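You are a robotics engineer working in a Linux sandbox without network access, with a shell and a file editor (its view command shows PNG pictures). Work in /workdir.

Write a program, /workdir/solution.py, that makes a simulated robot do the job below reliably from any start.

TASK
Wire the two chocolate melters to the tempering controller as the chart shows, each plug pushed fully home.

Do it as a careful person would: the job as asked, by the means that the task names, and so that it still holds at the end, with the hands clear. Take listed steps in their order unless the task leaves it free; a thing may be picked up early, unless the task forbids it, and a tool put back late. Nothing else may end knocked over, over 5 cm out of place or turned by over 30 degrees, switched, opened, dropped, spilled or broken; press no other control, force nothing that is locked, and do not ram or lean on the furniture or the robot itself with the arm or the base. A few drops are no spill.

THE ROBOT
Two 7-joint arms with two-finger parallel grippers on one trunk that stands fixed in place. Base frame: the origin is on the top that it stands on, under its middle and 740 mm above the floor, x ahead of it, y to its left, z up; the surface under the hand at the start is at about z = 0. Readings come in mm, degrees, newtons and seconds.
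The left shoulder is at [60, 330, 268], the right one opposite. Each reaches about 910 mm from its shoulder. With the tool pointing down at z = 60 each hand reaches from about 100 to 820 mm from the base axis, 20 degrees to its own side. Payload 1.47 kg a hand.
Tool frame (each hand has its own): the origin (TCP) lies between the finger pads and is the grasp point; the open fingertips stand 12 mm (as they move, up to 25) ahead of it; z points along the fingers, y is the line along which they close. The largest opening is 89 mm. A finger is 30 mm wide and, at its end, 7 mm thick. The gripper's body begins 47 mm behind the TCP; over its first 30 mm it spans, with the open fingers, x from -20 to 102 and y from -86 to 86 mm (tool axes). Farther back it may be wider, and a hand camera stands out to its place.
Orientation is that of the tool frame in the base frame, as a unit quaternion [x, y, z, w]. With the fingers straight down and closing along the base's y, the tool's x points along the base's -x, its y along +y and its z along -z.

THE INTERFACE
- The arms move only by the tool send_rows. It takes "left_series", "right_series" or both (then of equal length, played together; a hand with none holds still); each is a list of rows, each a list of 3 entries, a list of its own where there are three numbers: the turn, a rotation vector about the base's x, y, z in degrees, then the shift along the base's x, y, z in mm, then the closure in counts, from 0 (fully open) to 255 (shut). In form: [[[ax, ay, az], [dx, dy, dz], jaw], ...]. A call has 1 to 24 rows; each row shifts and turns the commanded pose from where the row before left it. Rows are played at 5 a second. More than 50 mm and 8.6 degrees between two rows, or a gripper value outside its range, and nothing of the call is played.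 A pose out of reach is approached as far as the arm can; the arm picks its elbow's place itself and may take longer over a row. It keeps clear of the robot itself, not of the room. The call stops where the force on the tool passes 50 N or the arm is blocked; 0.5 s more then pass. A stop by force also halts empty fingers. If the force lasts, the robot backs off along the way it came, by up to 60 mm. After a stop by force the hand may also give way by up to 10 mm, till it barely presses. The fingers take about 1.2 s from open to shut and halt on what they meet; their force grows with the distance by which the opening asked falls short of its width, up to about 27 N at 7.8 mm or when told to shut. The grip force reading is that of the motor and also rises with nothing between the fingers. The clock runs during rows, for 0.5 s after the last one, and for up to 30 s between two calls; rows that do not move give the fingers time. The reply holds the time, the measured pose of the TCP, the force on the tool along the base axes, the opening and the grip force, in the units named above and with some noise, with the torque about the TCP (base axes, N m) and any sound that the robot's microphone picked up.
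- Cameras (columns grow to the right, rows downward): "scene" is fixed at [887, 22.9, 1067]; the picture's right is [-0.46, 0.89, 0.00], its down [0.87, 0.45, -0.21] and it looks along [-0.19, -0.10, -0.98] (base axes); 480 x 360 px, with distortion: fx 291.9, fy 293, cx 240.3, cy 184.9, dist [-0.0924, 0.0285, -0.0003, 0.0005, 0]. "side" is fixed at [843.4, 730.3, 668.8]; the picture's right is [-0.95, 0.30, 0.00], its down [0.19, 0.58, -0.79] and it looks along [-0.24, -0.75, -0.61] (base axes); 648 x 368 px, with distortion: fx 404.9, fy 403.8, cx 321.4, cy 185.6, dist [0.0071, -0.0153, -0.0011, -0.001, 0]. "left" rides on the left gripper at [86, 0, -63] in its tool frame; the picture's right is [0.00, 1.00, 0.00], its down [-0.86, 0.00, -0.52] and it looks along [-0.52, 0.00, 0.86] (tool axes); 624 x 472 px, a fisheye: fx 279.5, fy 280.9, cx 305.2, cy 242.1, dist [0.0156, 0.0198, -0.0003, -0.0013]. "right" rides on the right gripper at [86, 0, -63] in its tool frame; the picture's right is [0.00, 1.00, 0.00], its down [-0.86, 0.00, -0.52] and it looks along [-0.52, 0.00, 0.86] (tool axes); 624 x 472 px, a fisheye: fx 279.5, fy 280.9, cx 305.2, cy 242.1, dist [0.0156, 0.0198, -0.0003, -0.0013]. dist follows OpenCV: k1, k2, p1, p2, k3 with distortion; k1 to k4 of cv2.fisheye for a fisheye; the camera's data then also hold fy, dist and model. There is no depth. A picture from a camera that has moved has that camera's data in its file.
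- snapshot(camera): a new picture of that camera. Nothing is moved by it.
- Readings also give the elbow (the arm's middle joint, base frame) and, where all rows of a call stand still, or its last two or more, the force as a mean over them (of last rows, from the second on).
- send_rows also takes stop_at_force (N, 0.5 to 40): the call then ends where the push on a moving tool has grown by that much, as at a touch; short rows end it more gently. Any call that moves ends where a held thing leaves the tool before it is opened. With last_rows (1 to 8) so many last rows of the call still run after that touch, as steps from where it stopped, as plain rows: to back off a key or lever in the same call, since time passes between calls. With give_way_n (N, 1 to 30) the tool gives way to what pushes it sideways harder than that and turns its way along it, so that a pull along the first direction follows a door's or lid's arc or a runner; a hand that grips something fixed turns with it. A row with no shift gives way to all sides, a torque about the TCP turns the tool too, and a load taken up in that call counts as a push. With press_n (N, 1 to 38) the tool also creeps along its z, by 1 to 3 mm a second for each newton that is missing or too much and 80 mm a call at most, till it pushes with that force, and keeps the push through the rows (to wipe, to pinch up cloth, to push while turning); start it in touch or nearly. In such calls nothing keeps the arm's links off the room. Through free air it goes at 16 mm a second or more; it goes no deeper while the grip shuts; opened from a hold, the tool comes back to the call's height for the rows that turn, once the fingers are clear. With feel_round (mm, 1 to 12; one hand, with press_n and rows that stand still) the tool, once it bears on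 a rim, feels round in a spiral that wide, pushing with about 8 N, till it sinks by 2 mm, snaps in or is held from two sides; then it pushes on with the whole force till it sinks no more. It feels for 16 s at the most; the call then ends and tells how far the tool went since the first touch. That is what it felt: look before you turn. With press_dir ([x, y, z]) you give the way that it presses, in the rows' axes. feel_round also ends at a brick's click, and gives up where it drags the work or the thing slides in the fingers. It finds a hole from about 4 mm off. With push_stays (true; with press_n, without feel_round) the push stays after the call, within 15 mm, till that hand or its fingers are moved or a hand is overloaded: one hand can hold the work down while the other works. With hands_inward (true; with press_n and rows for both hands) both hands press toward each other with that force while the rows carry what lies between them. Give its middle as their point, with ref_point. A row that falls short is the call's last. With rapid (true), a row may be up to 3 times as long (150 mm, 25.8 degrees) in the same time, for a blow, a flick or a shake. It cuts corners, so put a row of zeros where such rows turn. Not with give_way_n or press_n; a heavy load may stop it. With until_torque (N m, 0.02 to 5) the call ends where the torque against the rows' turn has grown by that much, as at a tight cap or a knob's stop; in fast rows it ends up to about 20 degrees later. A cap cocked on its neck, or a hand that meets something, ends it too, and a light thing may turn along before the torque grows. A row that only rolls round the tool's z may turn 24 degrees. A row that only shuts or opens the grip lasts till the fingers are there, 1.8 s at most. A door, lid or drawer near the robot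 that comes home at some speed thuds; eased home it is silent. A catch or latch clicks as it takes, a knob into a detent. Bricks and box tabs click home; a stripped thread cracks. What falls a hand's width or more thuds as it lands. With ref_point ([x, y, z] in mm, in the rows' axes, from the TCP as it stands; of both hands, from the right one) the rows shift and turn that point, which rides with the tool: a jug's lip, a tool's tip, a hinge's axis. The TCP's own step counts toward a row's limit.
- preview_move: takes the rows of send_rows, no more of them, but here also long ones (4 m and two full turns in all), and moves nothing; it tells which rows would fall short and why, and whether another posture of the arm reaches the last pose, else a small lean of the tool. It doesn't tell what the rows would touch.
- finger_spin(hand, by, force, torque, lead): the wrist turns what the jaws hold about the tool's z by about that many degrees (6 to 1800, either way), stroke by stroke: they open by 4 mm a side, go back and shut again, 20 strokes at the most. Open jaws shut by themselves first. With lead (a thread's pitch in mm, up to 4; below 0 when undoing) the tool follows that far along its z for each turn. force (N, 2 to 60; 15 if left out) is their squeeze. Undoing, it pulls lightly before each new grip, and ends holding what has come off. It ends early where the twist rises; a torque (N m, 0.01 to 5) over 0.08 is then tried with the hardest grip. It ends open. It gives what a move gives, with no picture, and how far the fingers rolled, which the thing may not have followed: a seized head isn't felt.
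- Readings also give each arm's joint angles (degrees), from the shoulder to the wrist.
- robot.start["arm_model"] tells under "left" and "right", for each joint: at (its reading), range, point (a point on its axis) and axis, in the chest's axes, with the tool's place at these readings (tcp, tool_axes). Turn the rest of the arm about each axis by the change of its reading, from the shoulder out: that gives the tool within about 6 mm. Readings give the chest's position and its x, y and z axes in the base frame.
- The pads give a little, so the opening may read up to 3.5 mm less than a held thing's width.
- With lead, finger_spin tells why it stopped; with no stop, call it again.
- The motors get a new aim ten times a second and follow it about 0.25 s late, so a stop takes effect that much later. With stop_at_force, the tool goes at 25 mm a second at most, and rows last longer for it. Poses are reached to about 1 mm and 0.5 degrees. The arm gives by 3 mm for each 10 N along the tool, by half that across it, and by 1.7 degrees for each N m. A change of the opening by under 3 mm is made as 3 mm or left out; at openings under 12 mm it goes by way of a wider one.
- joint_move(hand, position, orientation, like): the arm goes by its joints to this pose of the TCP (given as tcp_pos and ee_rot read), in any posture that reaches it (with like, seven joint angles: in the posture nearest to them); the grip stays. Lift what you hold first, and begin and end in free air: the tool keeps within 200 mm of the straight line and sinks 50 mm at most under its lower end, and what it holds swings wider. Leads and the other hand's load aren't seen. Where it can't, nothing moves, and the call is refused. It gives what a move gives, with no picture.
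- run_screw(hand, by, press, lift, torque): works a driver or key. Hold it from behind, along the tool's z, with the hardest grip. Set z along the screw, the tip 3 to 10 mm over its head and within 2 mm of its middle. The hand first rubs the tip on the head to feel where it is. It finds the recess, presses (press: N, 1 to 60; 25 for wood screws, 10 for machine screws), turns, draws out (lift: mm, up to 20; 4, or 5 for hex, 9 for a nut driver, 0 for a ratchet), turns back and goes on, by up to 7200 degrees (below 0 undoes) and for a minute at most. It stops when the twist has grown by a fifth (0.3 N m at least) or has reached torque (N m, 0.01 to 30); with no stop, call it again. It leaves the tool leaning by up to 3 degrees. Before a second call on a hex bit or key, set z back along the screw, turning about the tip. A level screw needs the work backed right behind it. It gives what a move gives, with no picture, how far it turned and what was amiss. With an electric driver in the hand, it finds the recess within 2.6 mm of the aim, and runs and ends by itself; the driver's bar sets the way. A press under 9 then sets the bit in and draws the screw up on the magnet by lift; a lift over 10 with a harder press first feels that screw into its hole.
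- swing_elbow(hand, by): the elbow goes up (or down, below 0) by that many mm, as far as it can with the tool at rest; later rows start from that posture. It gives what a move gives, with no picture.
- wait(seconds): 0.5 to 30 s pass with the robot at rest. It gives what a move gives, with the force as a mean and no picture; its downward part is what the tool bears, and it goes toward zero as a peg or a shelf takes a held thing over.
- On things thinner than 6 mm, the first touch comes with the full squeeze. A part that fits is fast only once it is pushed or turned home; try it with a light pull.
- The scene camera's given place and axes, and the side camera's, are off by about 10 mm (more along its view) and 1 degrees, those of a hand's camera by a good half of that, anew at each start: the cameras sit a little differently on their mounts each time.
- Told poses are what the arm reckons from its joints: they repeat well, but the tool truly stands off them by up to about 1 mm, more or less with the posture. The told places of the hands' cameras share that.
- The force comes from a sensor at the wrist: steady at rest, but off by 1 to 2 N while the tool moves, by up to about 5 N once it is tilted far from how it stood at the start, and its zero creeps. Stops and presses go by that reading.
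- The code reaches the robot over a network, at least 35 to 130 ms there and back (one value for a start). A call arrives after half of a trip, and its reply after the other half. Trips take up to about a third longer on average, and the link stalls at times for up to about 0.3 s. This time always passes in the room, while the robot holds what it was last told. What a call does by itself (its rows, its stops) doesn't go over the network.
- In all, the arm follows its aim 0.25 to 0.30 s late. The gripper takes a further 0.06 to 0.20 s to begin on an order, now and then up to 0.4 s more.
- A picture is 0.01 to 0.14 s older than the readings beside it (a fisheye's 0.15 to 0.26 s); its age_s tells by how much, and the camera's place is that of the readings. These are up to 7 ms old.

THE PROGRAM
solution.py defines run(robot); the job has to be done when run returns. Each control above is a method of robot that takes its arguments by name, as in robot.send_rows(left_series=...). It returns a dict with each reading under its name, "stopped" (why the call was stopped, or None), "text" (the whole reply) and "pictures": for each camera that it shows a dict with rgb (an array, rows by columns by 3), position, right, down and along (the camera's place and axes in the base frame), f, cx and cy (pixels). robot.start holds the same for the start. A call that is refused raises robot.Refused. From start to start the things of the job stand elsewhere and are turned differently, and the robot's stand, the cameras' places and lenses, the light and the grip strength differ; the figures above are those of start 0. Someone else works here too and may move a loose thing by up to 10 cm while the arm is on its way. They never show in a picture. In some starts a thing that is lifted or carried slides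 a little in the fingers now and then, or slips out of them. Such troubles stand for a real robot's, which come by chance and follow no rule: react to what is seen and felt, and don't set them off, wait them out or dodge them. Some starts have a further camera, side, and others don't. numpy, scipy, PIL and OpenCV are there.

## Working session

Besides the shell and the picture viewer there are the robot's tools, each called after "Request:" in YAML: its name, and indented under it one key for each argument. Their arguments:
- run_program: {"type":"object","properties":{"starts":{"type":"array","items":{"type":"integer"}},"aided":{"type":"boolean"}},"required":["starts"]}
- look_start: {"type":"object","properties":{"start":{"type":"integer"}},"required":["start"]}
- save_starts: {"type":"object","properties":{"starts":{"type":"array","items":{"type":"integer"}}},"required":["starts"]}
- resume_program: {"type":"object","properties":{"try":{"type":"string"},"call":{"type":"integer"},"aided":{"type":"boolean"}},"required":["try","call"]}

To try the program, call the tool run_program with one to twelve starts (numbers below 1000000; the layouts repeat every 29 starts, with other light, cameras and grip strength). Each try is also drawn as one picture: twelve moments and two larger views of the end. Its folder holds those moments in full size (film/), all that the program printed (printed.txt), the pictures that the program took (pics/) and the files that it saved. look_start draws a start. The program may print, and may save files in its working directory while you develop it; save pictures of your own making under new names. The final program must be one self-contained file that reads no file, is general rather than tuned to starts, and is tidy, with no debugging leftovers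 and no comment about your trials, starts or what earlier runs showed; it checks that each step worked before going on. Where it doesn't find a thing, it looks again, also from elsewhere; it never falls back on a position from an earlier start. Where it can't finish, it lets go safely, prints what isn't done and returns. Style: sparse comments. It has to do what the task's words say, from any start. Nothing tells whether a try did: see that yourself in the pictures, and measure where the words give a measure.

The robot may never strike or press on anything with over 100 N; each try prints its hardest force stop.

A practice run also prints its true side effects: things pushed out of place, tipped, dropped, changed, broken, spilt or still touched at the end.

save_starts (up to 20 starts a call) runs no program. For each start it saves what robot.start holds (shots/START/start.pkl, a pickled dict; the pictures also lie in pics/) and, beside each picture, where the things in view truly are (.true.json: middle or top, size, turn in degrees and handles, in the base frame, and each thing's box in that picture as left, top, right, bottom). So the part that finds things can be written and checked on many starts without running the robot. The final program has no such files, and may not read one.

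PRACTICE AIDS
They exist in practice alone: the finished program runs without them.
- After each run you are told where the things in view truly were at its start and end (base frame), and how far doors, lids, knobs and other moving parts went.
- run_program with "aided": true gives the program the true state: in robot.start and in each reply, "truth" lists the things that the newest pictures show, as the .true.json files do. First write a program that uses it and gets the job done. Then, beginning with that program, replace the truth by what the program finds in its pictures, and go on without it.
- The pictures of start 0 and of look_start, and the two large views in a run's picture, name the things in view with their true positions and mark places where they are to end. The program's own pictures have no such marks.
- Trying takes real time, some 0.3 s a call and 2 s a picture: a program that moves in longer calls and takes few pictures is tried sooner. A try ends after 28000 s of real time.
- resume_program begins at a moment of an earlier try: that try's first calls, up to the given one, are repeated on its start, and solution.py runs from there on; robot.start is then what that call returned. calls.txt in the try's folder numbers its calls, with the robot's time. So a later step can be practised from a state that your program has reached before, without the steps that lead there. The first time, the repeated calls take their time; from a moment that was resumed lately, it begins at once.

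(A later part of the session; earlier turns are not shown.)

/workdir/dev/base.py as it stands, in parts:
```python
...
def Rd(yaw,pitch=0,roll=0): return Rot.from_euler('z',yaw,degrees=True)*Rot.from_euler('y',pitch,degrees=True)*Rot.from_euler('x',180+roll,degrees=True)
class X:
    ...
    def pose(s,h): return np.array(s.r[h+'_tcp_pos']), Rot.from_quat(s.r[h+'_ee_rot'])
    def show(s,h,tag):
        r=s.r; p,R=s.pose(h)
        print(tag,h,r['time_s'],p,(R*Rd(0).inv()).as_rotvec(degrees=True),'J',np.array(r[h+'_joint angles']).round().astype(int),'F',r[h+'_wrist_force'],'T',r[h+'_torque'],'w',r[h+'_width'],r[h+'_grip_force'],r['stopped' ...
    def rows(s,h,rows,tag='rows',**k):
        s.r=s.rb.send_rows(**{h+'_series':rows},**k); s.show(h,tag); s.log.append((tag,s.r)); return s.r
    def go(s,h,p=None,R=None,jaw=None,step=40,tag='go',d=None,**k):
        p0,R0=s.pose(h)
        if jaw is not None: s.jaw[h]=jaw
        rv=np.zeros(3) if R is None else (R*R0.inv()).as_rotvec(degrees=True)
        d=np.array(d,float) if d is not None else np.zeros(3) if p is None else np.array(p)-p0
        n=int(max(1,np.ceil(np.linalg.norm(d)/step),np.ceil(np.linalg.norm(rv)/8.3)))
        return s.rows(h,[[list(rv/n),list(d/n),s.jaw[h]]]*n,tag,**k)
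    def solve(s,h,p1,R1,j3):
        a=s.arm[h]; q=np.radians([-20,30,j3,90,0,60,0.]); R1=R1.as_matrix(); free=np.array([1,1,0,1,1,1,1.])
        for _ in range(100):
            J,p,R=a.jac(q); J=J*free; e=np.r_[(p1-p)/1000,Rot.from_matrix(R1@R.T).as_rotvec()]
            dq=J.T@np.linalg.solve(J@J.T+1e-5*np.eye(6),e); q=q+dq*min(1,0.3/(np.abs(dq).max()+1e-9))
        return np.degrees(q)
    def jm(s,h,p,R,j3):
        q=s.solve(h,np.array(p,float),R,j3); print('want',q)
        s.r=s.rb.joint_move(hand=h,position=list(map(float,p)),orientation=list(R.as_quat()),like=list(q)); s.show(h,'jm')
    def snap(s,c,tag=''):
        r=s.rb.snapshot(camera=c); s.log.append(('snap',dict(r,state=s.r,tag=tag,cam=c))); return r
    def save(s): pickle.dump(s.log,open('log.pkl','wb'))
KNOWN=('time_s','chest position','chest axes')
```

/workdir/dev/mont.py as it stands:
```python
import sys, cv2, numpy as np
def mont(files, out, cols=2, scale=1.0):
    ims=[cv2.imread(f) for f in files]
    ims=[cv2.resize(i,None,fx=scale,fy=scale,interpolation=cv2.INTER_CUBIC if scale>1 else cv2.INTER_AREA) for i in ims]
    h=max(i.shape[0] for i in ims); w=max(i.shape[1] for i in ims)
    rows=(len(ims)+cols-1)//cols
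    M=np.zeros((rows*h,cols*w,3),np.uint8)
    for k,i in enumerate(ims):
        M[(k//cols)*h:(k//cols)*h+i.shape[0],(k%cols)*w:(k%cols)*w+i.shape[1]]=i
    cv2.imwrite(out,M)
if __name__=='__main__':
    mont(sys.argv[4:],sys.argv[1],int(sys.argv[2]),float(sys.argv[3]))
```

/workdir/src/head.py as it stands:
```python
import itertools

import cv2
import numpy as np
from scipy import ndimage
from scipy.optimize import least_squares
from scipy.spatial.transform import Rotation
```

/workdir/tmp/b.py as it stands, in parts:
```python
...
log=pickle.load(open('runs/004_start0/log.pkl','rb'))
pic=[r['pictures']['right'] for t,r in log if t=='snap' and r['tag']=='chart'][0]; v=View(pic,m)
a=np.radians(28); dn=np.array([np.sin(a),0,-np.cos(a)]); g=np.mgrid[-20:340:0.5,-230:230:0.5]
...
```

View /workdir/tmp/m.png

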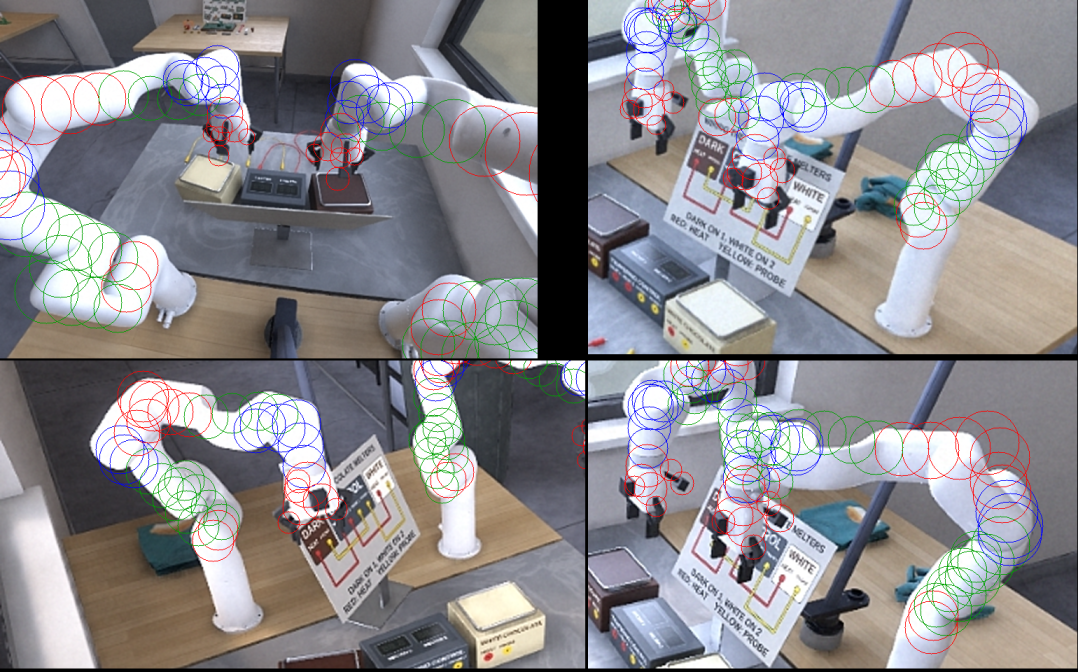

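```bash
cd /workdir; sed -i "s/r\['tag'\]=='chart'\]/r['tag']=='chart' and r['cam']=='right']/; s/; print(\[round.*$//" tmp/b.py; rm tmp/m.png; python3 tmp/b.py
```

```text
(no output)
```

View /workdir/tmp/m.png

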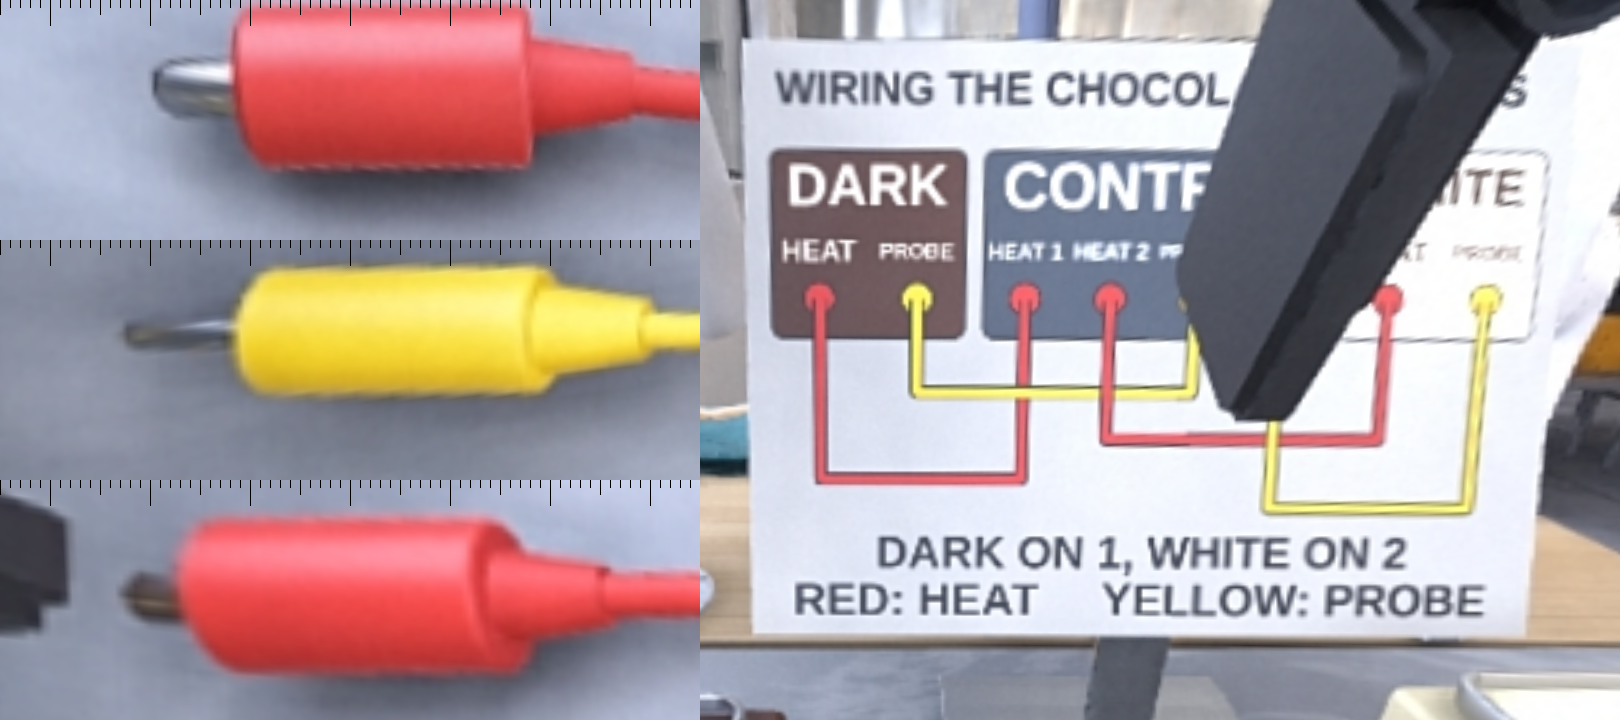

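```bash
cd /workdir; python3 - <<'E'
s=open('dev/base.py').read()
s=s.replace("q=np.radians([-20,30,j3,90,0,60,0.]);","q=np.radians([-20,30,j3,90,0,60,0.] if j3>-90 else [140,-30,j3,90,0,60,0.]);")
s=s.replace("not l.startswith(('left_','right_'))","not l.startswith(('left_','right_','left joints','right joints'))")
s=s.replace("        r=s.rb.snapshot(camera=c);","        s.rb.wait(seconds=0.5); r=s.rb.snapshot(camera=c);")
s=s.replace("    def save(s)","""    def truth(s,name,near):
        T=[t for t in s.rb.snapshot(camera='scene')['truth']['things'] if name in t['name']] if isinstance(s.rb.start.get('truth'),dict) else [t for t in s.rb.snapshot(camera='scene')['truth'] if name in t['name']]
        t=min(T,key=lambda t:np.linalg.norm(np.array(t['centre'][:2])-near)); print('   truth',t['name'],t['centre'],t.get('yaw'),t.get('tilt')); return t
    def save(s)""")
open('dev/base.py','w').write(s)
E
cat > tmp/t.py <<'E'
def hd(y): return np.array([np.cos(np.radians(y)),np.sin(np.radians(y)),0])
def job(x,h,name,near,S,syaw,off=(0,0)):
    red='red' in name
    t=x.truth(name,near); yaw=(t['yaw']-90+90)%180-90; c=np.array(t['centre'],float); g=c+hd(yaw)*(3.5 if red else 6); g[2]=27
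    x.go(h,g+[0,0,70],Rd(yaw),jaw=155); x.snap(h,'hover')
    x.go(h,g+[0,0,8]); x.go(h,g,step=4,stop_at_force=6)
    x.rows(h,[[[0,0,0],[0,0,0],255]]*2,'shut'); x.jaw[h]=255; x.snap(h,'held')
    z=x.pose(h)[0][2]+45-(7.5 if red else 6.25)
    x.go(h,d=[0,0,50],step=15); x.snap(h,'lifted')
    pin=9.5 if red else 14
    P=np.array(S,float)+hd(syaw)*(18+pin+4)+hd(syaw+90)*off[0]; P[2]=z+off[1]
    x.go(h,P+hd(syaw)*20,Rd(syaw),step=20); x.snap(h,'far'); x.go(h,P,Rd(syaw)); x.snap(h,'pre')
    for k in range(int((pin+11)/1.5)):
        r=x.rows(h,[[[0,0,0],list(-1.5*hd(syaw)),255],[[0,0,0],[0,0,0],255],[[0,0,0],[0,0,0],255]],'push %.1f'%((x.pose(h)[0]-S)@hd(syaw)))
        if np.linalg.norm(r[h+'_wrist_force'])>38 or r['stopped']: break
    x.snap(h,'in'); x.snap('side','in')
    x.rows(h,[[[0,0,0],list(2*hd(syaw)),255]]*1,'relax')
    x.rows(h,[[[0,0,0],[0,0,0],170]]*2,'open'); x.jaw[h]=170
    x.go(h,d=[5,0,60]); x.snap(h,'after'); x.truth(name,np.array(S[:2])); x.go(h,d=[40,0,60])
def run(robot):
    x=X(robot)
    for h,sg in(('right',-1),('left',1)):
        x.go(h,[470,sg*250,400])
        x.jm(h,[560,sg*330,330],Rd(0),-135)
    job(x,'right','red plug',[580,-227],np.array([507.4,-105.8,45]),1)
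    job(x,'right','red plug',[582,-377],np.array([514.7,-247.8,45]),-2)
    x.go('right',[560,-330,330],Rd(0))
    job(x,'left','yellow plug',[621,204],np.array([504.6,50.6,45]),1)
    x.go('left',[600,200,260],Rd(0)); x.snap('left','end'); x.snap('side','end')
    x.save()
E
cat dev/kin.py dev/base.py tmp/t.py > solution.py
```

```text
(no output)
```

Request:
run_program:
  starts: [0]
  aided: true

```text
start 0: the program ran to its end; ended at 137 s after 139 calls; force stops 0; side effects: none; picture: runs/005_start0/film.png
truly, at the start (base frame, mm): red heater lead middle [738.0, 3.0, 4.0]; red plug middle [621.0, -69.0, 8.0], turned 89.0 degrees; red plug middle [625.0, 81.0, 7.0], turned 88.0 degrees; yellow probe lead middle [738.0, 279.0, 2.0]; yellow plug middle [621.0, 204.0, 6.0], turned 90.0 degrees; yellow plug middle [621.0, 354.0, 6.0], turned 90.0 degrees; red heater lead middle [696.0, -301.0, 3.0]; red plug middle [582.0, -377.0, 8.0], turned 91.0 degrees; red plug middle [580.0, -227.0, 8.0], turned 91.0 degrees; yellow probe lead middle [693.0, 71.0, 2.0]; yellow plug middle [581.0, -11.0, 6.0], turned 94.0 degrees; yellow plug middle [571.0, 138.0, 6.0], turned 94.0 degrees; wiring chart middle [235.0, 20.0, 190.0], turned 90.0 degrees; brown melter middle [434.0, -258.0, 65.0], turned 88.0 degrees; tempering controller middle [436.0, -29.0, 52.0], turned 91.0 degrees; cream melter middle [420.0, 210.0, 65.0], turned 90.0 degrees
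truly, at the end (base frame, mm): red heater lead middle [738.0, 3.0, 4.0]; red plug middle [621.0, -69.0, 8.0], turned 89.0 degrees; red plug middle [625.0, 81.0, 7.0], turned 88.0 degrees; yellow probe lead middle [654.0, 167.0, 13.0]; yellow plug middle [515.0, 51.0, 45.0], turned 91.0 degrees; yellow plug middle [620.0, 352.0, 6.0], turned 41.0 degrees; red heater lead middle [638.0, -174.0, 22.0]; red plug middle [531.0, -247.0, 46.0], turned 88.0 degrees; red plug middle [521.0, -105.0, 45.0], turned 91.0 degrees; yellow probe lead middle [693.0, 71.0, 2.0]; yellow plug middle [581.0, -11.0, 6.0], turned 94.0 degrees; yellow plug middle [571.0, 138.0, 6.0], turned 94.0 degrees; cream melter middle [420.0, 210.0, 65.0], turned 90.0 degrees; brown melter middle [432.0, -257.0, 65.0], turned 89.0 degrees; tempering controller middle [435.0, -29.0, 52.0], turned 91.0 degrees; wiring chart middle [235.0, 20.0, 190.0], turned 90.0 degrees
.14, 0.05] w 12.5 26.6  
push 30.0 left 113.0 [534.4  50.9  66.2] [-0.2 -0.6  1.1] J [ 164  -42 -126  107  -42   54   59] F [7.1, -3.5, -2.7] T [-0.09, -0.3, 0.11] w 12.5 26.9  
push 29.8 left 114.2 [534.3  50.9  66.3] [-0.2 -0.7  1.1] J [ 163  -42 -126  107  -42   53   59] F [9.2, -3.6, -3.9] T [-0.1, -0.34, 0.11] w 12.5 26.8  
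push 29.7 left 115.4 [529.3  50.9  65.7] [-0.2 -0.2  1. ] J [ 163  -41 -125  108  -42   54   59] F [2.8, -2.9, -2.0] T [-0.05, -0.16, 0.08] w 12.5 26.6  
push 24.7 left 116.6 [528.1  50.7  65.8] [-0.1 -0.1  1. ] J [ 163  -41 -125  108  -42   54   59] F [2.9, -1.5, -1.2] T [-0.07, -0.12, 0.05] w 12.5 27.3  
push 23.5 left 117.7 [527.1  50.7  65.8] [-0.2 -0.2  1. ] J [ 163  -41 -125  108  -42   53   59] F [4.1, -2.5, -1.9] T [-0.08, -0.11, 0.08] w 12.5 27.3  
push 22.5 left 118.9 [526.8  50.7  65.9] [-0.3 -0.5  1.1] J [ 163  -41 -125  108  -42   53   59] F [6.1, -3.7, -3.0] T [-0.09, -0.2, 0.12] w 12.5 27.0  
push 22.2 left 120.1 [526.   51.   65.9] [-0.3 -0.6  1.1] J [ 163  -41 -125  109  -42   53   60] F [7.8, -3.6, -3.4] T [-0.09, -0.26, 0.12] w 12.5 26.8  
push 21.4 left 121.2 [525.4  50.9  66. ] [-0.2 -0.7  1.3] J [ 163  -40 -125  109  -42   53   60] F [9.7, -3.4, -3.9] T [-0.09, -0.32, 0.11] w 12.5 26.9  
push 20.8 left 122.4 [524.6  51.   66.1] [-0.3 -0.8  1.3] J [ 162  -40 -125  109  -42   52   60] F [10.9, -4.2, -4.4] T [-0.07, -0.35, 0.13] w 12.5 26.8  
push 20.0 left 123.6 [521.7  51.4  66. ] [-0.2 -0.6  1.3] J [ 162  -40 -125  110  -42   52   60] F [9.2, -2.7, -4.0] T [-0.09, -0.3, 0.09] w 12.5 26.9  
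push 17.1 left 124.8 [520.3  51.1  66. ] [-0.3 -0.7  1.3] J [ 162  -40 -124  110  -42   52   60] F [9.1, -3.4, -4.3] T [-0.12, -0.31, 0.1] w 12.5 26.5  heard: snap
relax left 127.8 [520.4  50.9  65.8] [-0.1 -0.3  1.1] J [ 162  -40 -124  110  -42   53   60] F [6.0, -1.6, -2.3] T [-0.1, -0.17, 0.05] w 12.5 27.0  
open left 129.6 [520.3  50.9  65.8] [-0.1 -0.3  1.1] J [ 162  -40 -124  110  -42   53   60] F [0.0, 0.5, 0.0] T [-0.07, 0.0, -0.01] w 30.0 0.2  
go left 130.5 [523.8  51.9 126.5] [0.  0.  0.9] J [ 158  -36 -118  107  -37   60   56] F [-0.3, 0.3, -0.4] T [-0.05, -0.03, -0.01] w 30.0 0.2  
   truth yellow plug [515.0, 51.0, 45.0] 91.0 90
go left 132.7 [562.8  50.4 185.6] [0.  0.2 0.9] J [ 162  -37 -119   93  -34   70   51] F [-0.3, 0.2, -0.3] T [-0.04, -0.05, -0.01] w 30.0 0.1  
go left 134.4 [600.8 201.4 260.4] [-0.1 -0.3 -0.2] J [ 142  -30 -113   91  -28   77   31] F [-0.1, 0.0, -0.4] T [0.0, -0.01, 0.0] w 30.0 0.1
```

```bash
cd /workdir; sed -e 's/ J \[[^]]*\]//' runs/005_start0/printed.txt | grep -v '^want' | cut -c1-200 | head -90; ls runs/005_start0/pics/*.png | xargs -n1 basename | tr '\n' ' '
```

```text
go right 1.6 [ 469.6 -250.1  400.3] [  -0.2   -0.  -180. ] F [0.0, -0.3, 0.1] T [0.04, -0.01, -0.01] w 88.8 0.1  
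jm right 5.6 [ 560.  -330.   329.6] [-0.1  0.1 -0.1] F [-0.2, 0.1, -0.2] T [0.0, -0.03, -0.01] w 88.8 0.1  
go left 7.1 [469.8 250.4 400.7] [  -0.2   -0.  -179.9] F [0.3, 0.0, -0.2] T [0.0, 0.05, 0.0] w 88.8 0.2  
jm left 11.2 [560.1 330.  329.9] [-0.1 -0.1  0. ] F [0.3, -0.1, -0.3] T [0.03, 0.05, 0.0] w 88.8 0.1  
   truth red plug [580.0, -227.0, 8.0] 91.0 90
go right 13.3 [ 583.2 -226.7   97.4] [0.2 0.1 0.8] F [0.1, -0.4, -0.1] T [0.06, 0.03, 0.0] w 34.8 0.1  
go right 15.4 [ 584.5 -226.9   35.4] [ 0.2 -0.2  1.1] F [0.0, -0.1, 0.1] T [0.03, 0.0, 0.0] w 34.8 0.1  
go right 16.6 [ 582.8 -227.3   26.3] [ 0.2 -0.1  1.1] F [0.2, -0.2, 0.0] T [0.03, 0.02, 0.0] w 34.8 0.1  
shut right 18.1 [ 583.  -227.2   26.3] [ 0.2 -0.2  1.1] F [0.2, 0.0, 0.1] T [0.02, 0.02, 0.0] w 14.8 26.4  
go right 20.6 [ 582.9 -227.8   76.9] [ 0.2 -0.1  1. ] F [0.1, 0.0, -0.5] T [0.01, 0.03, 0.0] w 14.8 27.2  
go right 23.7 [ 559.7 -104.5   63.3] [ 0.2 -0.2  1.1] F [0.3, -0.1, -0.2] T [0.01, 0.03, -0.01] w 14.8 26.7  
go right 25.6 [ 538.3 -105.4   63.7] [0.  0.2 1. ] F [0.1, -0.5, -0.4] T [0.07, 0.03, -0.01] w 14.8 27.2  
push 30.9 right 27.9 [ 536.7 -104.4   64.2] [0.  0.3 1. ] F [0.5, -0.4, -0.3] T [0.05, 0.07, -0.01] w 14.8 26.8  
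push 29.3 right 29.1 [ 535.8 -105.1   64.1] [0.  0.3 1. ] F [-0.1, -0.4, -0.3] T [0.05, 0.0, -0.01] w 14.8 26.5  
push 28.4 right 30.3 [ 534.5 -105.3   63.8] [-0.5  0.   1.1] F [0.1, -4.6, 0.2] T [0.02, -0.02, 0.1] w 14.8 26.8  
push 27.1 right 31.4 [ 533.  -105.3   63.6] [-0.3  0.   1.1] F [1.2, -2.3, -0.4] T [-0.01, -0.1, 0.04] w 14.8 26.2  
push 25.6 right 32.6 [ 532.6 -105.3   63.6] [-0.3 -0.1  1. ] F [2.2, -1.8, -1.0] T [-0.01, -0.09, 0.04] w 14.8 26.8  
push 25.2 right 33.8 [ 531.7 -105.4   63.7] [-0.3 -0.2  1. ] F [3.8, -1.8, -1.3] T [-0.03, -0.07, 0.05] w 14.8 26.7  
push 24.3 right 35.0 [ 530.4 -105.5   63.8] [-0.2 -0.3  0.9] F [5.1, -0.9, -2.4] T [0.03, -0.2, 0.01] w 14.8 27.1  
push 23.0 right 36.1 [ 529.7 -105.6   64. ] [-0.3 -0.5  0.8] F [6.8, 0.0, -3.2] T [0.0, -0.25, 0.0] w 14.8 26.6  
push 22.3 right 37.3 [ 528.9 -105.7   64. ] [-0.3 -0.6  0.8] F [8.5, -0.2, -3.8] T [-0.02, -0.23, 0.01] w 14.8 27.2  
push 21.5 right 38.5 [ 527.5 -105.5   63.9] [-0.3 -0.6  0.8] F [8.5, 0.2, -4.1] T [-0.05, -0.21, 0.0] w 14.8 27.1  
push 20.1 right 39.6 [ 526.4 -105.7   63.9] [-0.3 -0.6  0.8] F [8.5, 0.1, -4.5] T [-0.02, -0.24, 0.0] w 14.8 26.6  
push 19.0 right 40.8 [ 524.6 -105.7   63.7] [-0.3 -0.7  0.7] F [9.1, -0.2, -4.3] T [0.05, -0.26, 0.0] w 14.8 27.1  heard: snap
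push 17.2 right 42.0 [ 523.9 -106.4   63.9] [-0.3 -0.7  0.7] F [10.8, 0.0, -4.7] T [0.06, -0.21, 0.0] w 14.8 27.4  
relax right 45.0 [ 524.  -106.4   63.8] [-0.3 -0.3  0.8] F [5.5, -2.4, -2.5] T [-0.02, -0.17, 0.04] w 14.8 27.0  
open right 46.8 [ 524.  -106.4   63.8] [-0.5 -0.5  0.9] F [0.2, -0.1, 0.2] T [0.02, 0.02, -0.01] w 29.2 0.0  
go right 47.8 [ 525.9 -105.3  123.4] [-0.2  0.3  0.9] F [0.0, 0.1, -0.2] T [-0.02, 0.0, -0.01] w 29.2 0.1  
   truth red plug [521.0, -106.0, 45.0] 91.0 90
go right 49.9 [ 565.4 -104.9  183.9] [-0.2  0.3  0.9] F [0.3, -0.1, 0.5] T [0.01, 0.03, -0.01] w 29.2 0.2  
   truth red plug [581.0, -371.0, 8.0] 129.0 90
go right 51.9 [ 584.4 -368.2   97. ] [ 0.1 -0.2 39.2] F [-0.1, 0.1, 0.1] T [-0.01, 0.0, 0.0] w 34.5 0.0  
go right 54.0 [ 583.6 -368.6   35.1] [-0.1  0.  39. ] F [-0.1, 0.3, -0.1] T [-0.04, -0.02, 0.0] w 34.5 0.1  
go right 55.2 [ 583.9 -369.3   26.9] [-0.1  0.  39. ] F [0.0, 0.2, 0.1] T [-0.03, 0.01, 0.0] w 34.5 0.1  
shut right 56.8 [ 584.  -369.4   27. ] [-0.1  0.  39. ] F [0.3, 0.0, 0.3] T [0.0, 0.03, 0.01] w 14.8 26.9  
go right 59.2 [ 583.2 -369.3   77.1] [-0.2 -0.1 39. ] F [0.0, 0.1, -0.2] T [-0.02, 0.0, -0.01] w 14.8 26.8  
go right 62.4 [ 567.  -250.3   64.1] [ 0.   0.1 -1.9] F [0.1, 0.2, -0.1] T [-0.03, 0.01, 0.0] w 14.8 27.0  
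go right 64.2 [ 545.9 -249.1   64.3] [ 0.1 -0.1 -2.4] F [0.3, 0.0, -0.2] T [0.0, 0.06, -0.01] w 14.8 26.8  
push 31.2 right 66.5 [ 544.8 -248.6   64.2] [ 0.1 -0.1 -2.3] F [0.1, 0.3, -0.4] T [-0.04, 0.01, 0.0] w 14.8 26.8  
push 30.1 right 67.7 [ 542.6 -247.9   64.6] [ 0.1 -0.1 -2.3] F [0.3, 0.3, 0.1] T [-0.04, 0.04, 0.0] w 14.8 26.4  
push 27.9 right 68.9 [ 541.9 -248.6   64.5] [ 0.1 -0.1 -2.3] F [0.4, 0.4, -0.4] T [-0.05, 0.05, 0.0] w 14.8 26.9  
push 27.2 right 70.1 [ 541.1 -249.6   64.7] [ 0.  -0.2 -2.3] F [1.4, -2.3, 0.1] T [-0.08, 0.0, 0.06] w 14.8 27.1  
push 26.4 right 71.2 [ 540.2 -249.5   64.9] [ 0.  -0.5 -2.4] F [3.0, -1.7, -1.0] T [-0.06, -0.07, 0.04] w 14.8 26.9  
push 25.5 right 72.4 [ 539.3 -249.6   65. ] [ 0.  -0.6 -2.4] F [5.0, -2.2, -2.0] T [-0.03, -0.11, 0.05] w 14.8 26.6  
push 24.6 right 73.6 [ 538.5 -249.5   64.9] [ 0.  -0.7 -2.4] F [7.0, -1.7, -3.3] T [-0.05, -0.21, 0.04] w 14.8 27.0  
push 23.8 right 74.8 [ 538.2 -249.5   64.9] [ 0.  -1.  -2.4] F [9.5, -2.1, -4.4] T [-0.04, -0.29, 0.04] w 14.8 26.8  
push 23.5 right 75.9 [ 537.3 -249.6   65.2] [ 0.1 -1.  -2.4] F [10.3, -1.5, -5.1] T [-0.02, -0.29, 0.02] w 14.8 26.1  
push 22.6 right 77.1 [ 536.7 -249.6   65.2] [ 0.1 -1.4 -2.5] F [13.0, -1.6, -6.8] T [-0.06, -0.42, 0.03] w 14.8 27.4  
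push 22.0 right 78.3 [ 536.5 -249.6   65.3] [ 0.1 -1.5 -2.5] F [14.0, -1.9, -7.6] T [0.02, -0.46, 0.02] w 14.8 26.9  
push 21.8 right 79.5 [ 535.1 -248.7   65.4] [ 0.1 -1.6 -2.5] F [16.6, -0.2, -8.8] T [0.01, -0.5, -0.02] w 14.8 26.5  
push 20.4 right 80.6 [ 533.7 -247.7   65.1] [ 0.2 -1.7 -2.5] F [17.2, 1.6, -9.1] T [0.04, -0.52, -0.05] w 14.8 27.1  
relax right 83.6 [ 533.8 -247.7   65. ] [ 0.2 -1.4 -2.5] F [13.9, 0.8, -7.6] T [0.07, -0.41, -0.05] w 14.8 26.7  
open right 85.4 [ 533.8 -247.6   64.9] [ 0.2 -1.4 -2.4] F [0.1, -0.1, -0.2] T [0.02, 0.01, 0.0] w 29.5 0.1  
go right 86.4 [ 533.4 -247.1  124.9] [ 0.2 -0.3 -2.4] F [0.1, -0.1, 0.2] T [0.02, 0.0, -0.01] w 29.5 0.0  
   truth red plug [531.0, -247.0, 46.0] 88.0 89
go right 88.5 [ 573.6 -247.7  184.7] [ 0.2 -0.2 -2.4] F [0.3, -0.3, -0.3] T [0.04, 0.03, 0.0] w 29.5 0.1  
go right 90.1 [ 559.7 -329.9  330.5] [ 0.  -0.1  0.3] F [-0.5, 0.4, 0.1] T [-0.04, -0.06, 0.0] w 29.5 0.0  
   truth yellow plug [621.0, 204.0, 6.0] 90.0 90
go left 92.2 [627.7 203.6  96.7] [0.1 0.2 0.3] F [-0.1, 0.1, 0.2] T [-0.03, -0.02, -0.01] w 35.2 0.1  
go left 94.3 [627.1 204.6  35.3] [0.1 0.2 0.3] F [0.3, 0.1, 0.5] T [-0.02, 0.03, 0.0] w 35.2 0.0  
go left 95.4 [626.2 203.8  26.8] [0.1 0.1 0.3] F [-0.1, 0.2, 0.1] T [-0.04, -0.01, 0.0] w 35.2 0.1  
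shut left 97.0 [626.3 203.7  26.9] [0.1 0.1 0.3] F [0.0, 0.3, 0.1] T [-0.05, 0.01, 0.0] w 12.5 27.0  
go left 99.5 [626.3 203.6  76.4] [0.1 0.2 0.3] F [-0.3, 0.3, 0.1] T [-0.04, -0.03, -0.01] w 12.5 26.8  
go left 103.0 [560.8  51.7  65.5] [0.  0.  0.9] F [0.1, 0.2, -0.1] T [-0.02, 0.01, -0.01] w 12.5 26.3  
go left 104.9 [540.3  51.5  66.2] [0.  0.  0.9] F [0.1, 0.5, -0.4] T [-0.07, 0.03, -0.01] w 12.5 27.1  
push 35.7 left 107.2 [539.6  51.1  66.3] [0.  0.1 0.9] F [-0.1, 0.0, -0.1] T [0.0, -0.01, -0.01] w 12.5 26.5  
push 35.0 left 108.3 [537.6  51.7  65.7] [0.  0.1 0.9] F [-0.2, 0.3, 0.0] T [-0.04, -0.02, 0.0] w 12.5 27.0  
push 33.0 left 109.5 [536.7  51.1  65.8] [0.  0.1 0.9] F [-0.2, 0.1, -0.2] T [-0.02, -0.02, 0.0] w 12.5 26.9  
push 32.1 left 110.7 [534.7  50.7  65.9] [-0.1  0.   0.9] F [1.2, -0.9, 0.2] T [0.02, -0.06, 0.02] w 12.5 26.9  
push 30.1 left 111.9 [534.6  50.7  66. ] [-0.2 -0.2  1. ] F [2.9, -1.7, -0.9] T [-0.05, -0.14, 0.05] w 12.5 26.6  
push 30.0 left 113.0 [534.4  50.9  66.2] [-0.2 -0.6  1.1] F [7.1, -3.5, -2.7] T [-0.09, -0.3, 0.11] w 12.5 26.9  
push 29.8 left 114.2 [534.3  50.9  66.3] [-0.2 -0.7  1.1] F [9.2, -3.6, -3.9] T [-0.1, -0.34, 0.11] w 12.5 26.8  
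push 29.7 left 115.4 [529.3  50.9  65.7] [-0.2 -0.2  1. ] F [2.8, -2.9, -2.0] T [-0.05, -0.16, 0.08] w 12.5 26.6  
push 24.7 left 116.6 [528.1  50.7  65.8] [-0.1 -0.1  1. ] F [2.9, -1.5, -1.2] T [-0.07, -0.12, 0.05] w 12.5 27.3  
push 23.5 left 117.7 [527.1  50.7  65.8] [-0.2 -0.2  1. ] F [4.1, -2.5, -1.9] T [-0.08, -0.11, 0.08] w 12.5 27.3  
push 22.5 left 118.9 [526.8  50.7  65.9] [-0.3 -0.5  1.1] F [6.1, -3.7, -3.0] T [-0.09, -0.2, 0.12] w 12.5 27.0  
push 22.2 left 120.1 [526.   51.   65.9] [-0.3 -0.6  1.1] F [7.8, -3.6, -3.4] T [-0.09, -0.26, 0.12] w 12.5 26.8  
push 21.4 left 121.2 [525.4  50.9  66. ] [-0.2 -0.7  1.3] F [9.7, -3.4, -3.9] T [-0.09, -0.32, 0.11] w 12.5 26.9  
push 20.8 left 122.4 [524.6  51.   66.1] [-0.3 -0.8  1.3] F [10.9, -4.2, -4.4] T [-0.07, -0.35, 0.13] w 12.5 26.8  
push 20.0 left 123.6 [521.7  51.4  66. ] [-0.2 -0.6  1.3] F [9.2, -2.7, -4.0] T [-0.09, -0.3, 0.09] w 12.5 26.9  
push 17.1 left 124.8 [520.3  51.1  66. ] [-0.3 -0.7  1.3] F [9.1, -3.4, -4.3] T [-0.12, -0.31, 0.1] w 12.5 26.5  heard: snap
relax left 127.8 [520.4  50.9  65.8] [-0.1 -0.3  1.1] F [6.0, -1.6, -2.3] T [-0.1, -0.17, 0.05] w 12.5 27.0  
open left 129.6 [520.3  50.9  65.8] [-0.1 -0.3  1.1] F [0.0, 0.5, 0.0] T [-0.07, 0.0, -0.01] w 30.0 0.2  
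go left 130.5 [523.8  51.9 126.5] [0.  0.  0.9] F [-0.3, 0.3, -0.4] T [-0.05, -0.03, -0.01] w 30.0 0.2  
   truth yellow plug [515.0, 51.0, 45.0] 91.0 90
go left 132.7 [562.8  50.4 185.6] [0.  0.2 0.9] F [-0.3, 0.2, -0.3] T [-0.04, -0.05, -0.01] w 30.0 0.1  
go left 134.4 [600.8 201.4 260.4] [-0.1 -0.3 -0.2] F [-0.1, 0.0, -0.4] T [0.0, -0.01, 0.0] w 30.0 0.1  
000_left.png 000_right.png 000_scene.png 000_side.png 007_scene.png 010_right.png 016_right.png 020_right.png 023_right.png 026_right.png 044_right.png 047_side.png 052_right.png 053_scene.png 055_scene.png 058_right.png 064_right.png 068_right.png 071_right.png 074_right.png 092_right.png 095_side.png 100_right.png 101_scene.png 104_scene.png 107_left.png 113_left.png 117_left.png 120_left.png 124_left.png 145_left.png 147_side.png 152_left.png 153_scene.png 157_left.png 159_side.png 
```

```bash
cd /workdir; python3 dev/mont.py tmp/m.png 3 1 runs/005_start0/pics/{020_right,026_right,044_right,052_right,100_right,124_left,152_left,157_left,159_side}.png
```

```text
(no output)
```

View /workdir/tmp/m.png

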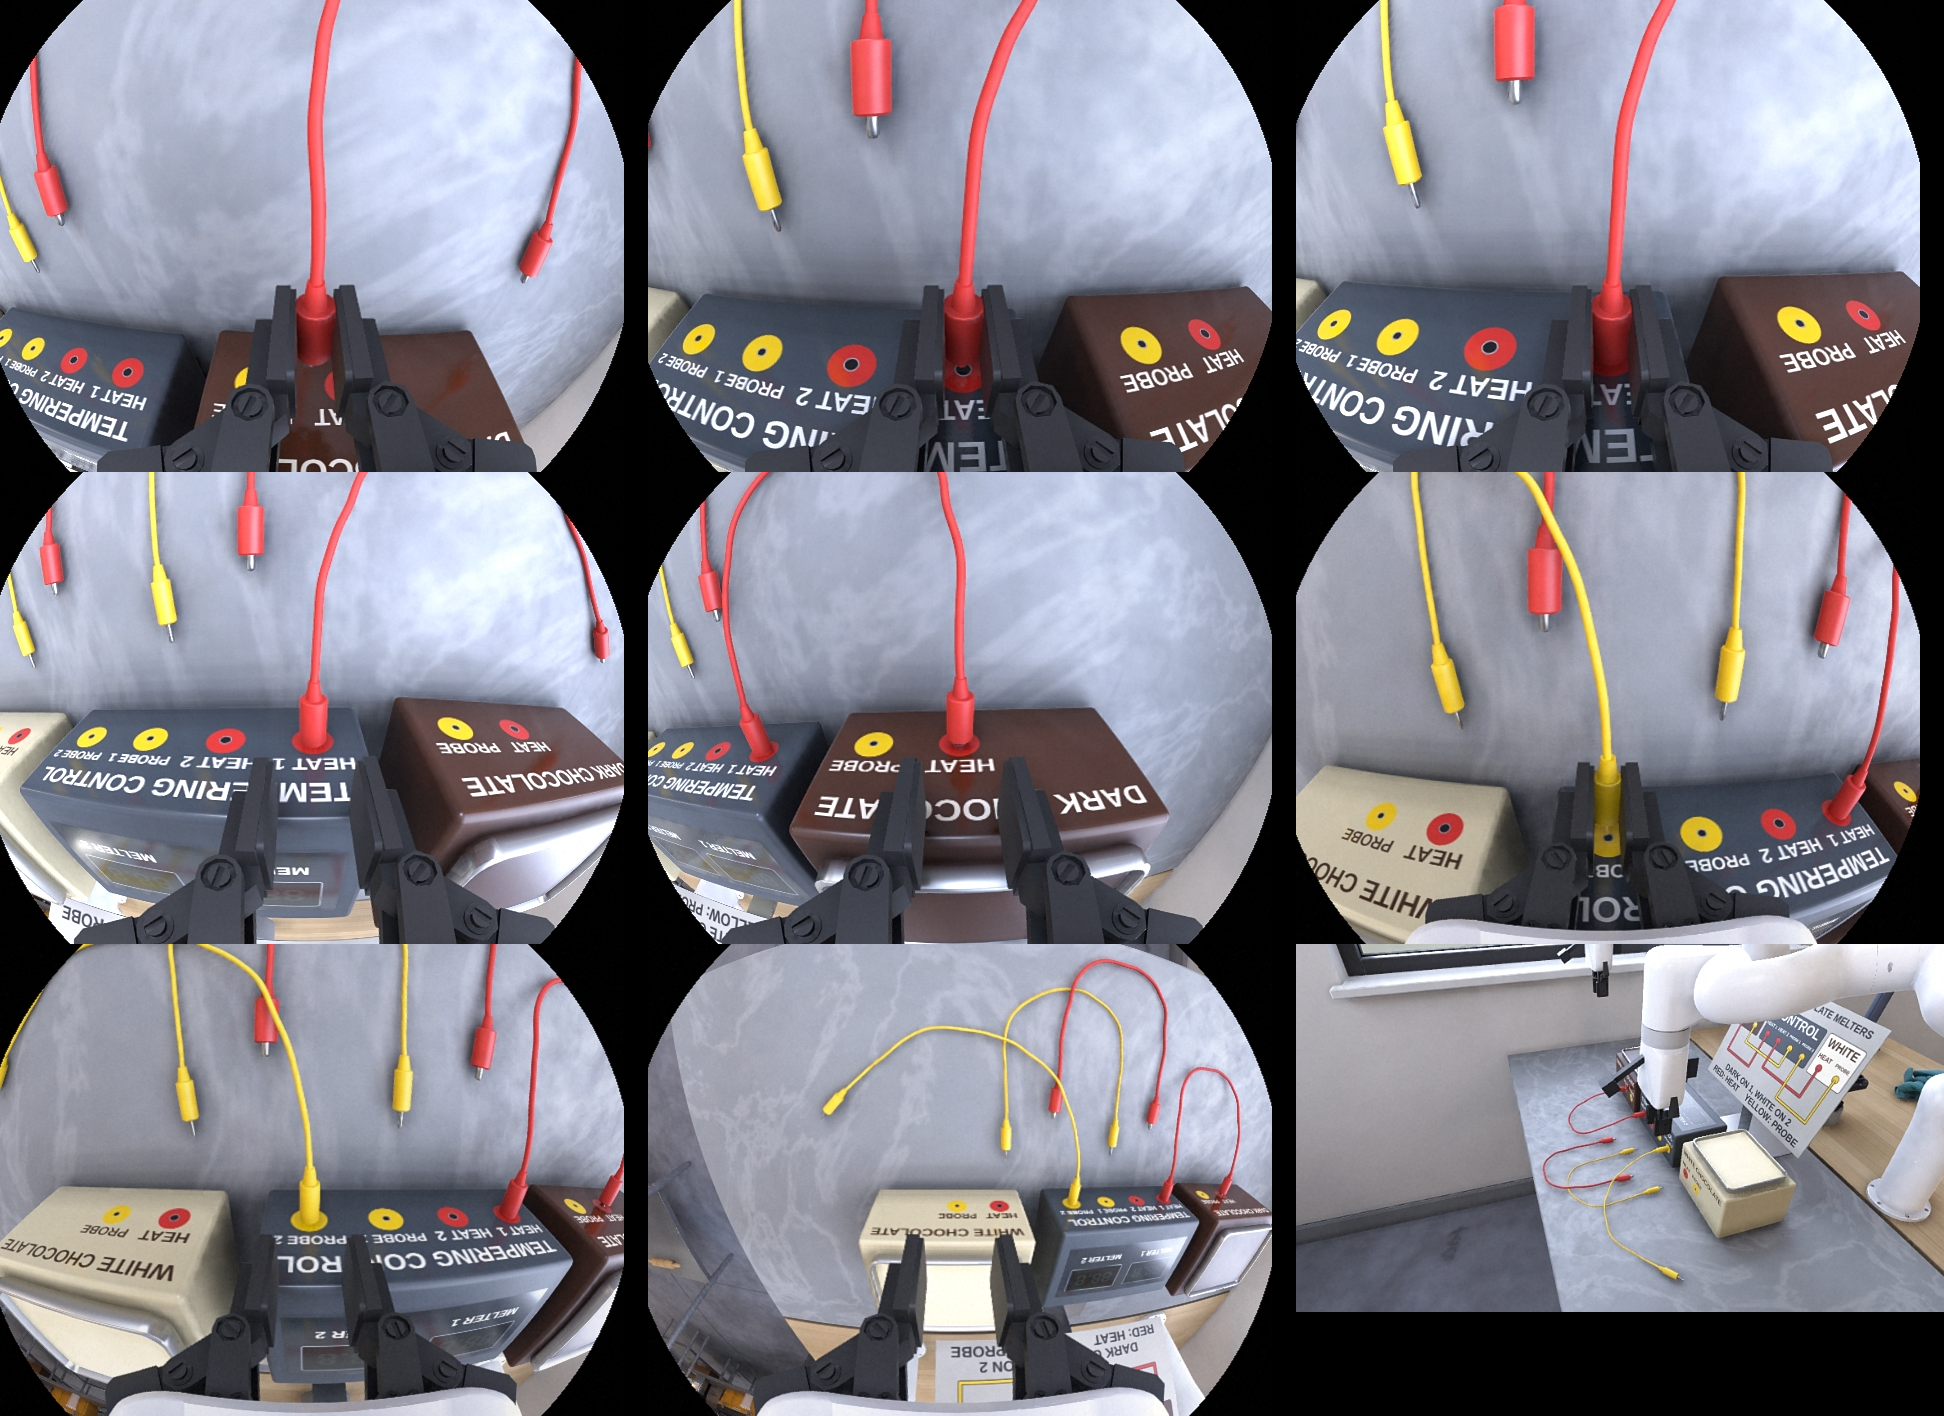

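```bash
cd /workdir; grep -n snapshot runs/005_start0/calls.txt | awk '{printf "%s %s; ", $1,$2}'; cat > tmp/t.py <<'E'
def hd(y): return np.array([np.cos(np.radians(y)),np.sin(np.radians(y)),0])
def run(robot):
    x=X(robot); h='right'; S=np.array([514.7,-247.8,45]); n=hd(-2); side=hd(88); up=np.array([0,0,1.])
    Z=[[0,0,0],[0,0,0],255]
    x.jaw[h]=255
    r=x.rows(h,[Z,Z],'still'); F0=np.array(r[h+'_wrist_force']); F=np.zeros(3)
    for k in range(22):
        d=-1.2*n+np.clip(0.2*(F@side),-.7,.7)*side+np.clip(0.25*(F[2]-0.0*F[0]),-1,1)*up-(0.4*up if F@n>1.5 else 0)
        r=x.rows(h,[[[0,0,0],list(d),255],Z,Z],'push %.1f %s'%((x.pose(h)[0]-S)@n,d))
        F=np.array(r[h+'_wrist_force'])-F0
        if np.linalg.norm(F)>38 or r['stopped']: break
        if k%4==3: x.truth('brown',[434,-258]); x.truth('red plug',[530,-247])
    x.truth('brown',[434,-258]); x.truth('red plug',[530,-247])
E
cat dev/kin.py dev/base.py tmp/t.py > solution.py
```

```text
5:5 11.2; 8:8 14.4; 13:13 19.2; 16:16 21.7; 19:19 24.8; 22:22 26.7; 37:37 43.1; 39:39 44.2; 44:44 48.9; 45:45 48.9; 47:47 50.0; 50:50 53.0; 55:55 57.9; 58:58 60.4; 61:61 63.5; 64:64 65.3; 79:79 81.7; 81:81 82.8; 86:86 87.5; 87:87 87.6; 90:90 90.2; 93:93 93.3; 98:98 98.1; 101:101 100.6; 104:104 104.1; 107:107 106.0; 125:125 125.9; 127:127 127.0; 132:132 131.6; 133:133 131.7; 137:137 135.5; 139:139 136.6; 
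```

Request:
resume_program:
  try: "005_start0"
  call: 62
  aided: true

```text
start 0: the program ran to its end; ended at 92 s after 35 calls; force stops 0; side effects: dark melter is still touched; heat2 lead a is still touched; picture: runs/006_start0/film.png
truly, at the start (base frame, mm): red heater lead middle [738.0, 3.0, 4.0]; red plug middle [621.0, -69.0, 8.0], turned 89.0 degrees; red plug middle [625.0, 81.0, 7.0], turned 88.0 degrees; yellow probe lead middle [738.0, 279.0, 2.0]; yellow plug middle [621.0, 204.0, 6.0], turned 90.0 degrees; yellow plug middle [621.0, 354.0, 6.0], turned 90.0 degrees; red heater lead middle [696.0, -301.0, 3.0]; red plug middle [582.0, -377.0, 8.0], turned 91.0 degrees; red plug middle [580.0, -227.0, 8.0], turned 91.0 degrees; yellow probe lead middle [693.0, 71.0, 2.0]; yellow plug middle [581.0, -11.0, 6.0], turned 94.0 degrees; yellow plug middle [571.0, 138.0, 6.0], turned 94.0 degrees; wiring chart middle [235.0, 20.0, 190.0], turned 90.0 degrees; brown melter middle [434.0, -258.0, 65.0], turned 88.0 degrees; tempering controller middle [436.0, -29.0, 52.0], turned 91.0 degrees; cream melter middle [420.0, 210.0, 65.0], turned 90.0 degrees
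truly, at the end (base frame, mm): red heater lead middle [738.0, 3.0, 4.0]; red plug middle [621.0, -69.0, 8.0], turned 89.0 degrees; red plug middle [625.0, 81.0, 7.0], turned 88.0 degrees; yellow probe lead middle [738.0, 279.0, 2.0]; yellow plug middle [621.0, 204.0, 6.0], turned 90.0 degrees; yellow plug middle [621.0, 354.0, 6.0], turned 90.0 degrees; red heater lead middle [635.0, -176.0, 22.0]; red plug middle [525.0, -248.0, 45.0], turned 88.0 degrees; red plug middle [521.0, -106.0, 45.0], turned 91.0 degrees; yellow probe lead middle [693.0, 71.0, 2.0]; yellow plug middle [581.0, -11.0, 6.0], turned 94.0 degrees; yellow plug middle [571.0, 138.0, 6.0], turned 94.0 degrees; brown melter middle [429.0, -258.0, 65.0], turned 89.0 degrees; tempering controller middle [436.0, -29.0, 52.0], turned 91.0 degrees; cream melter middle [420.0, 210.0, 65.0], turned 90.0 degrees; wiring chart middle [235.0, 20.0, 190.0], turned 90.0 degrees
 14.8 27.4  
push 23.7 [-1.2 -0.  -0.6] right 78.4 [ 537.4 -249.1   65.1] [ 0.2 -0.9 -2.3] J [ 136  -29 -124  124  -35   44   37] F [8.7, 0.0, 0.9] T [0.0, -0.14, -0.01] w 14.8 26.9  
push 22.7 [-1.2  0.1 -0.2] right 79.5 [ 537.1 -249.1   65.2] [ 0.1 -1.1 -2.3] J [ 136  -29 -124  124  -35   43   37] F [10.0, -1.1, 0.1] T [-0.01, -0.23, 0.01] w 14.8 27.1  
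   truth brown melter [434.0, -258.0, 65.0] 89.0 0
   truth red plug [534.0, -249.0, 45.0] 88.0 89
push 22.4 [-1.2 -0.1 -0.4] right 80.8 [ 536.9 -249.    65.2] [ 0.2 -1.3 -2.4] J [ 135  -28 -124  124  -35   43   37] F [11.1, -0.4, -0.9] T [0.0, -0.29, 0.0] w 14.8 27.0  
push 22.2 [-1.2  0.  -0.6] right 82.0 [ 536.6 -249.1   65.3] [ 0.2 -1.3 -2.4] J [ 135  -28 -124  124  -35   43   37] F [12.6, 0.3, 0.0] T [0.01, -0.25, -0.03] w 14.8 26.9  
push 21.9 [-1.2  0.2 -0.4] right 83.2 [ 536.1 -249.3   65.2] [ 0.2 -1.5 -2.4] J [ 135  -28 -124  125  -36   43   37] F [15.1, 0.0, -0.5] T [0.04, -0.33, -0.02] w 14.8 27.2  
push 21.4 [-1.2  0.1 -0.5] right 84.4 [ 536.  -249.3   65.2] [ 0.2 -1.5 -2.4] J [ 135  -28 -124  125  -36   43   37] F [15.4, -0.2, 1.0] T [0.03, -0.25, -0.02] w 14.8 26.8  
   truth brown melter [434.0, -258.0, 65.0] 89.0 0
   truth red plug [533.0, -249.0, 46.0] 88.0 88
push 21.3 [-1.2  0.1 -0.2] right 85.7 [ 535.6 -249.1   65.3] [ 0.2 -1.7 -2.5] J [ 135  -28 -124  125  -36   42   37] F [17.8, -0.1, 0.4] T [-0.01, -0.29, -0.01] w 14.8 27.0  
push 20.9 [-1.2  0.1 -0.3] right 86.8 [ 535.3 -249.1   65.4] [ 0.2 -1.8 -2.5] J [ 135  -28 -124  125  -36   42   37] F [19.2, 0.9, 1.2] T [-0.02, -0.34, -0.04] w 14.8 27.0  
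push 20.6 [-1.2  0.4 -0.1] right 88.0 [ 532.1 -248.9   65. ] [ 0.2 -1.3 -2.3] J [ 134  -28 -123  126  -35   43   37] F [16.4, -0.3, 2.6] T [-0.01, -0.06, 0.11] w 14.8 26.8  
push 17.4 [-1.2  0.1  0.2] right 89.2 [ 530.3 -248.9   65. ] [ 0.1 -1.  -2.1] J [ 135  -27 -124  126  -34   42   36] F [15.2, -0.7, 1.9] T [-0.01, 0.09, 0.19] w 14.8 27.2  
   truth brown melter [431.0, -258.0, 65.0] 89.0 0
   truth red plug [527.0, -248.0, 45.0] 88.0 89
push 15.6 [-1.2  0.   0.1] right 90.5 [ 530.3 -248.9   65. ] [ 0.1 -1.  -1.9] J [ 135  -27 -124  126  -34   42   36] F [17.4, -1.1, 1.1] T [-0.04, 0.08, 0.25] w 14.8 27.1  
push 15.6 [-1.2 -0.1 -0.1] right 91.6 [ 528.1 -248.7   64.9] [ 0.  -0.8 -1.9] J [ 135  -27 -124  126  -34   43   36] F [15.7, -0.8, 1.5] T [-0.09, 0.22, 0.28] w 14.8 26.6  heard: snap
   truth brown melter [429.0, -258.0, 65.0] 89.0 0
   truth red plug [525.0, -248.0, 45.0] 88.0 89
```

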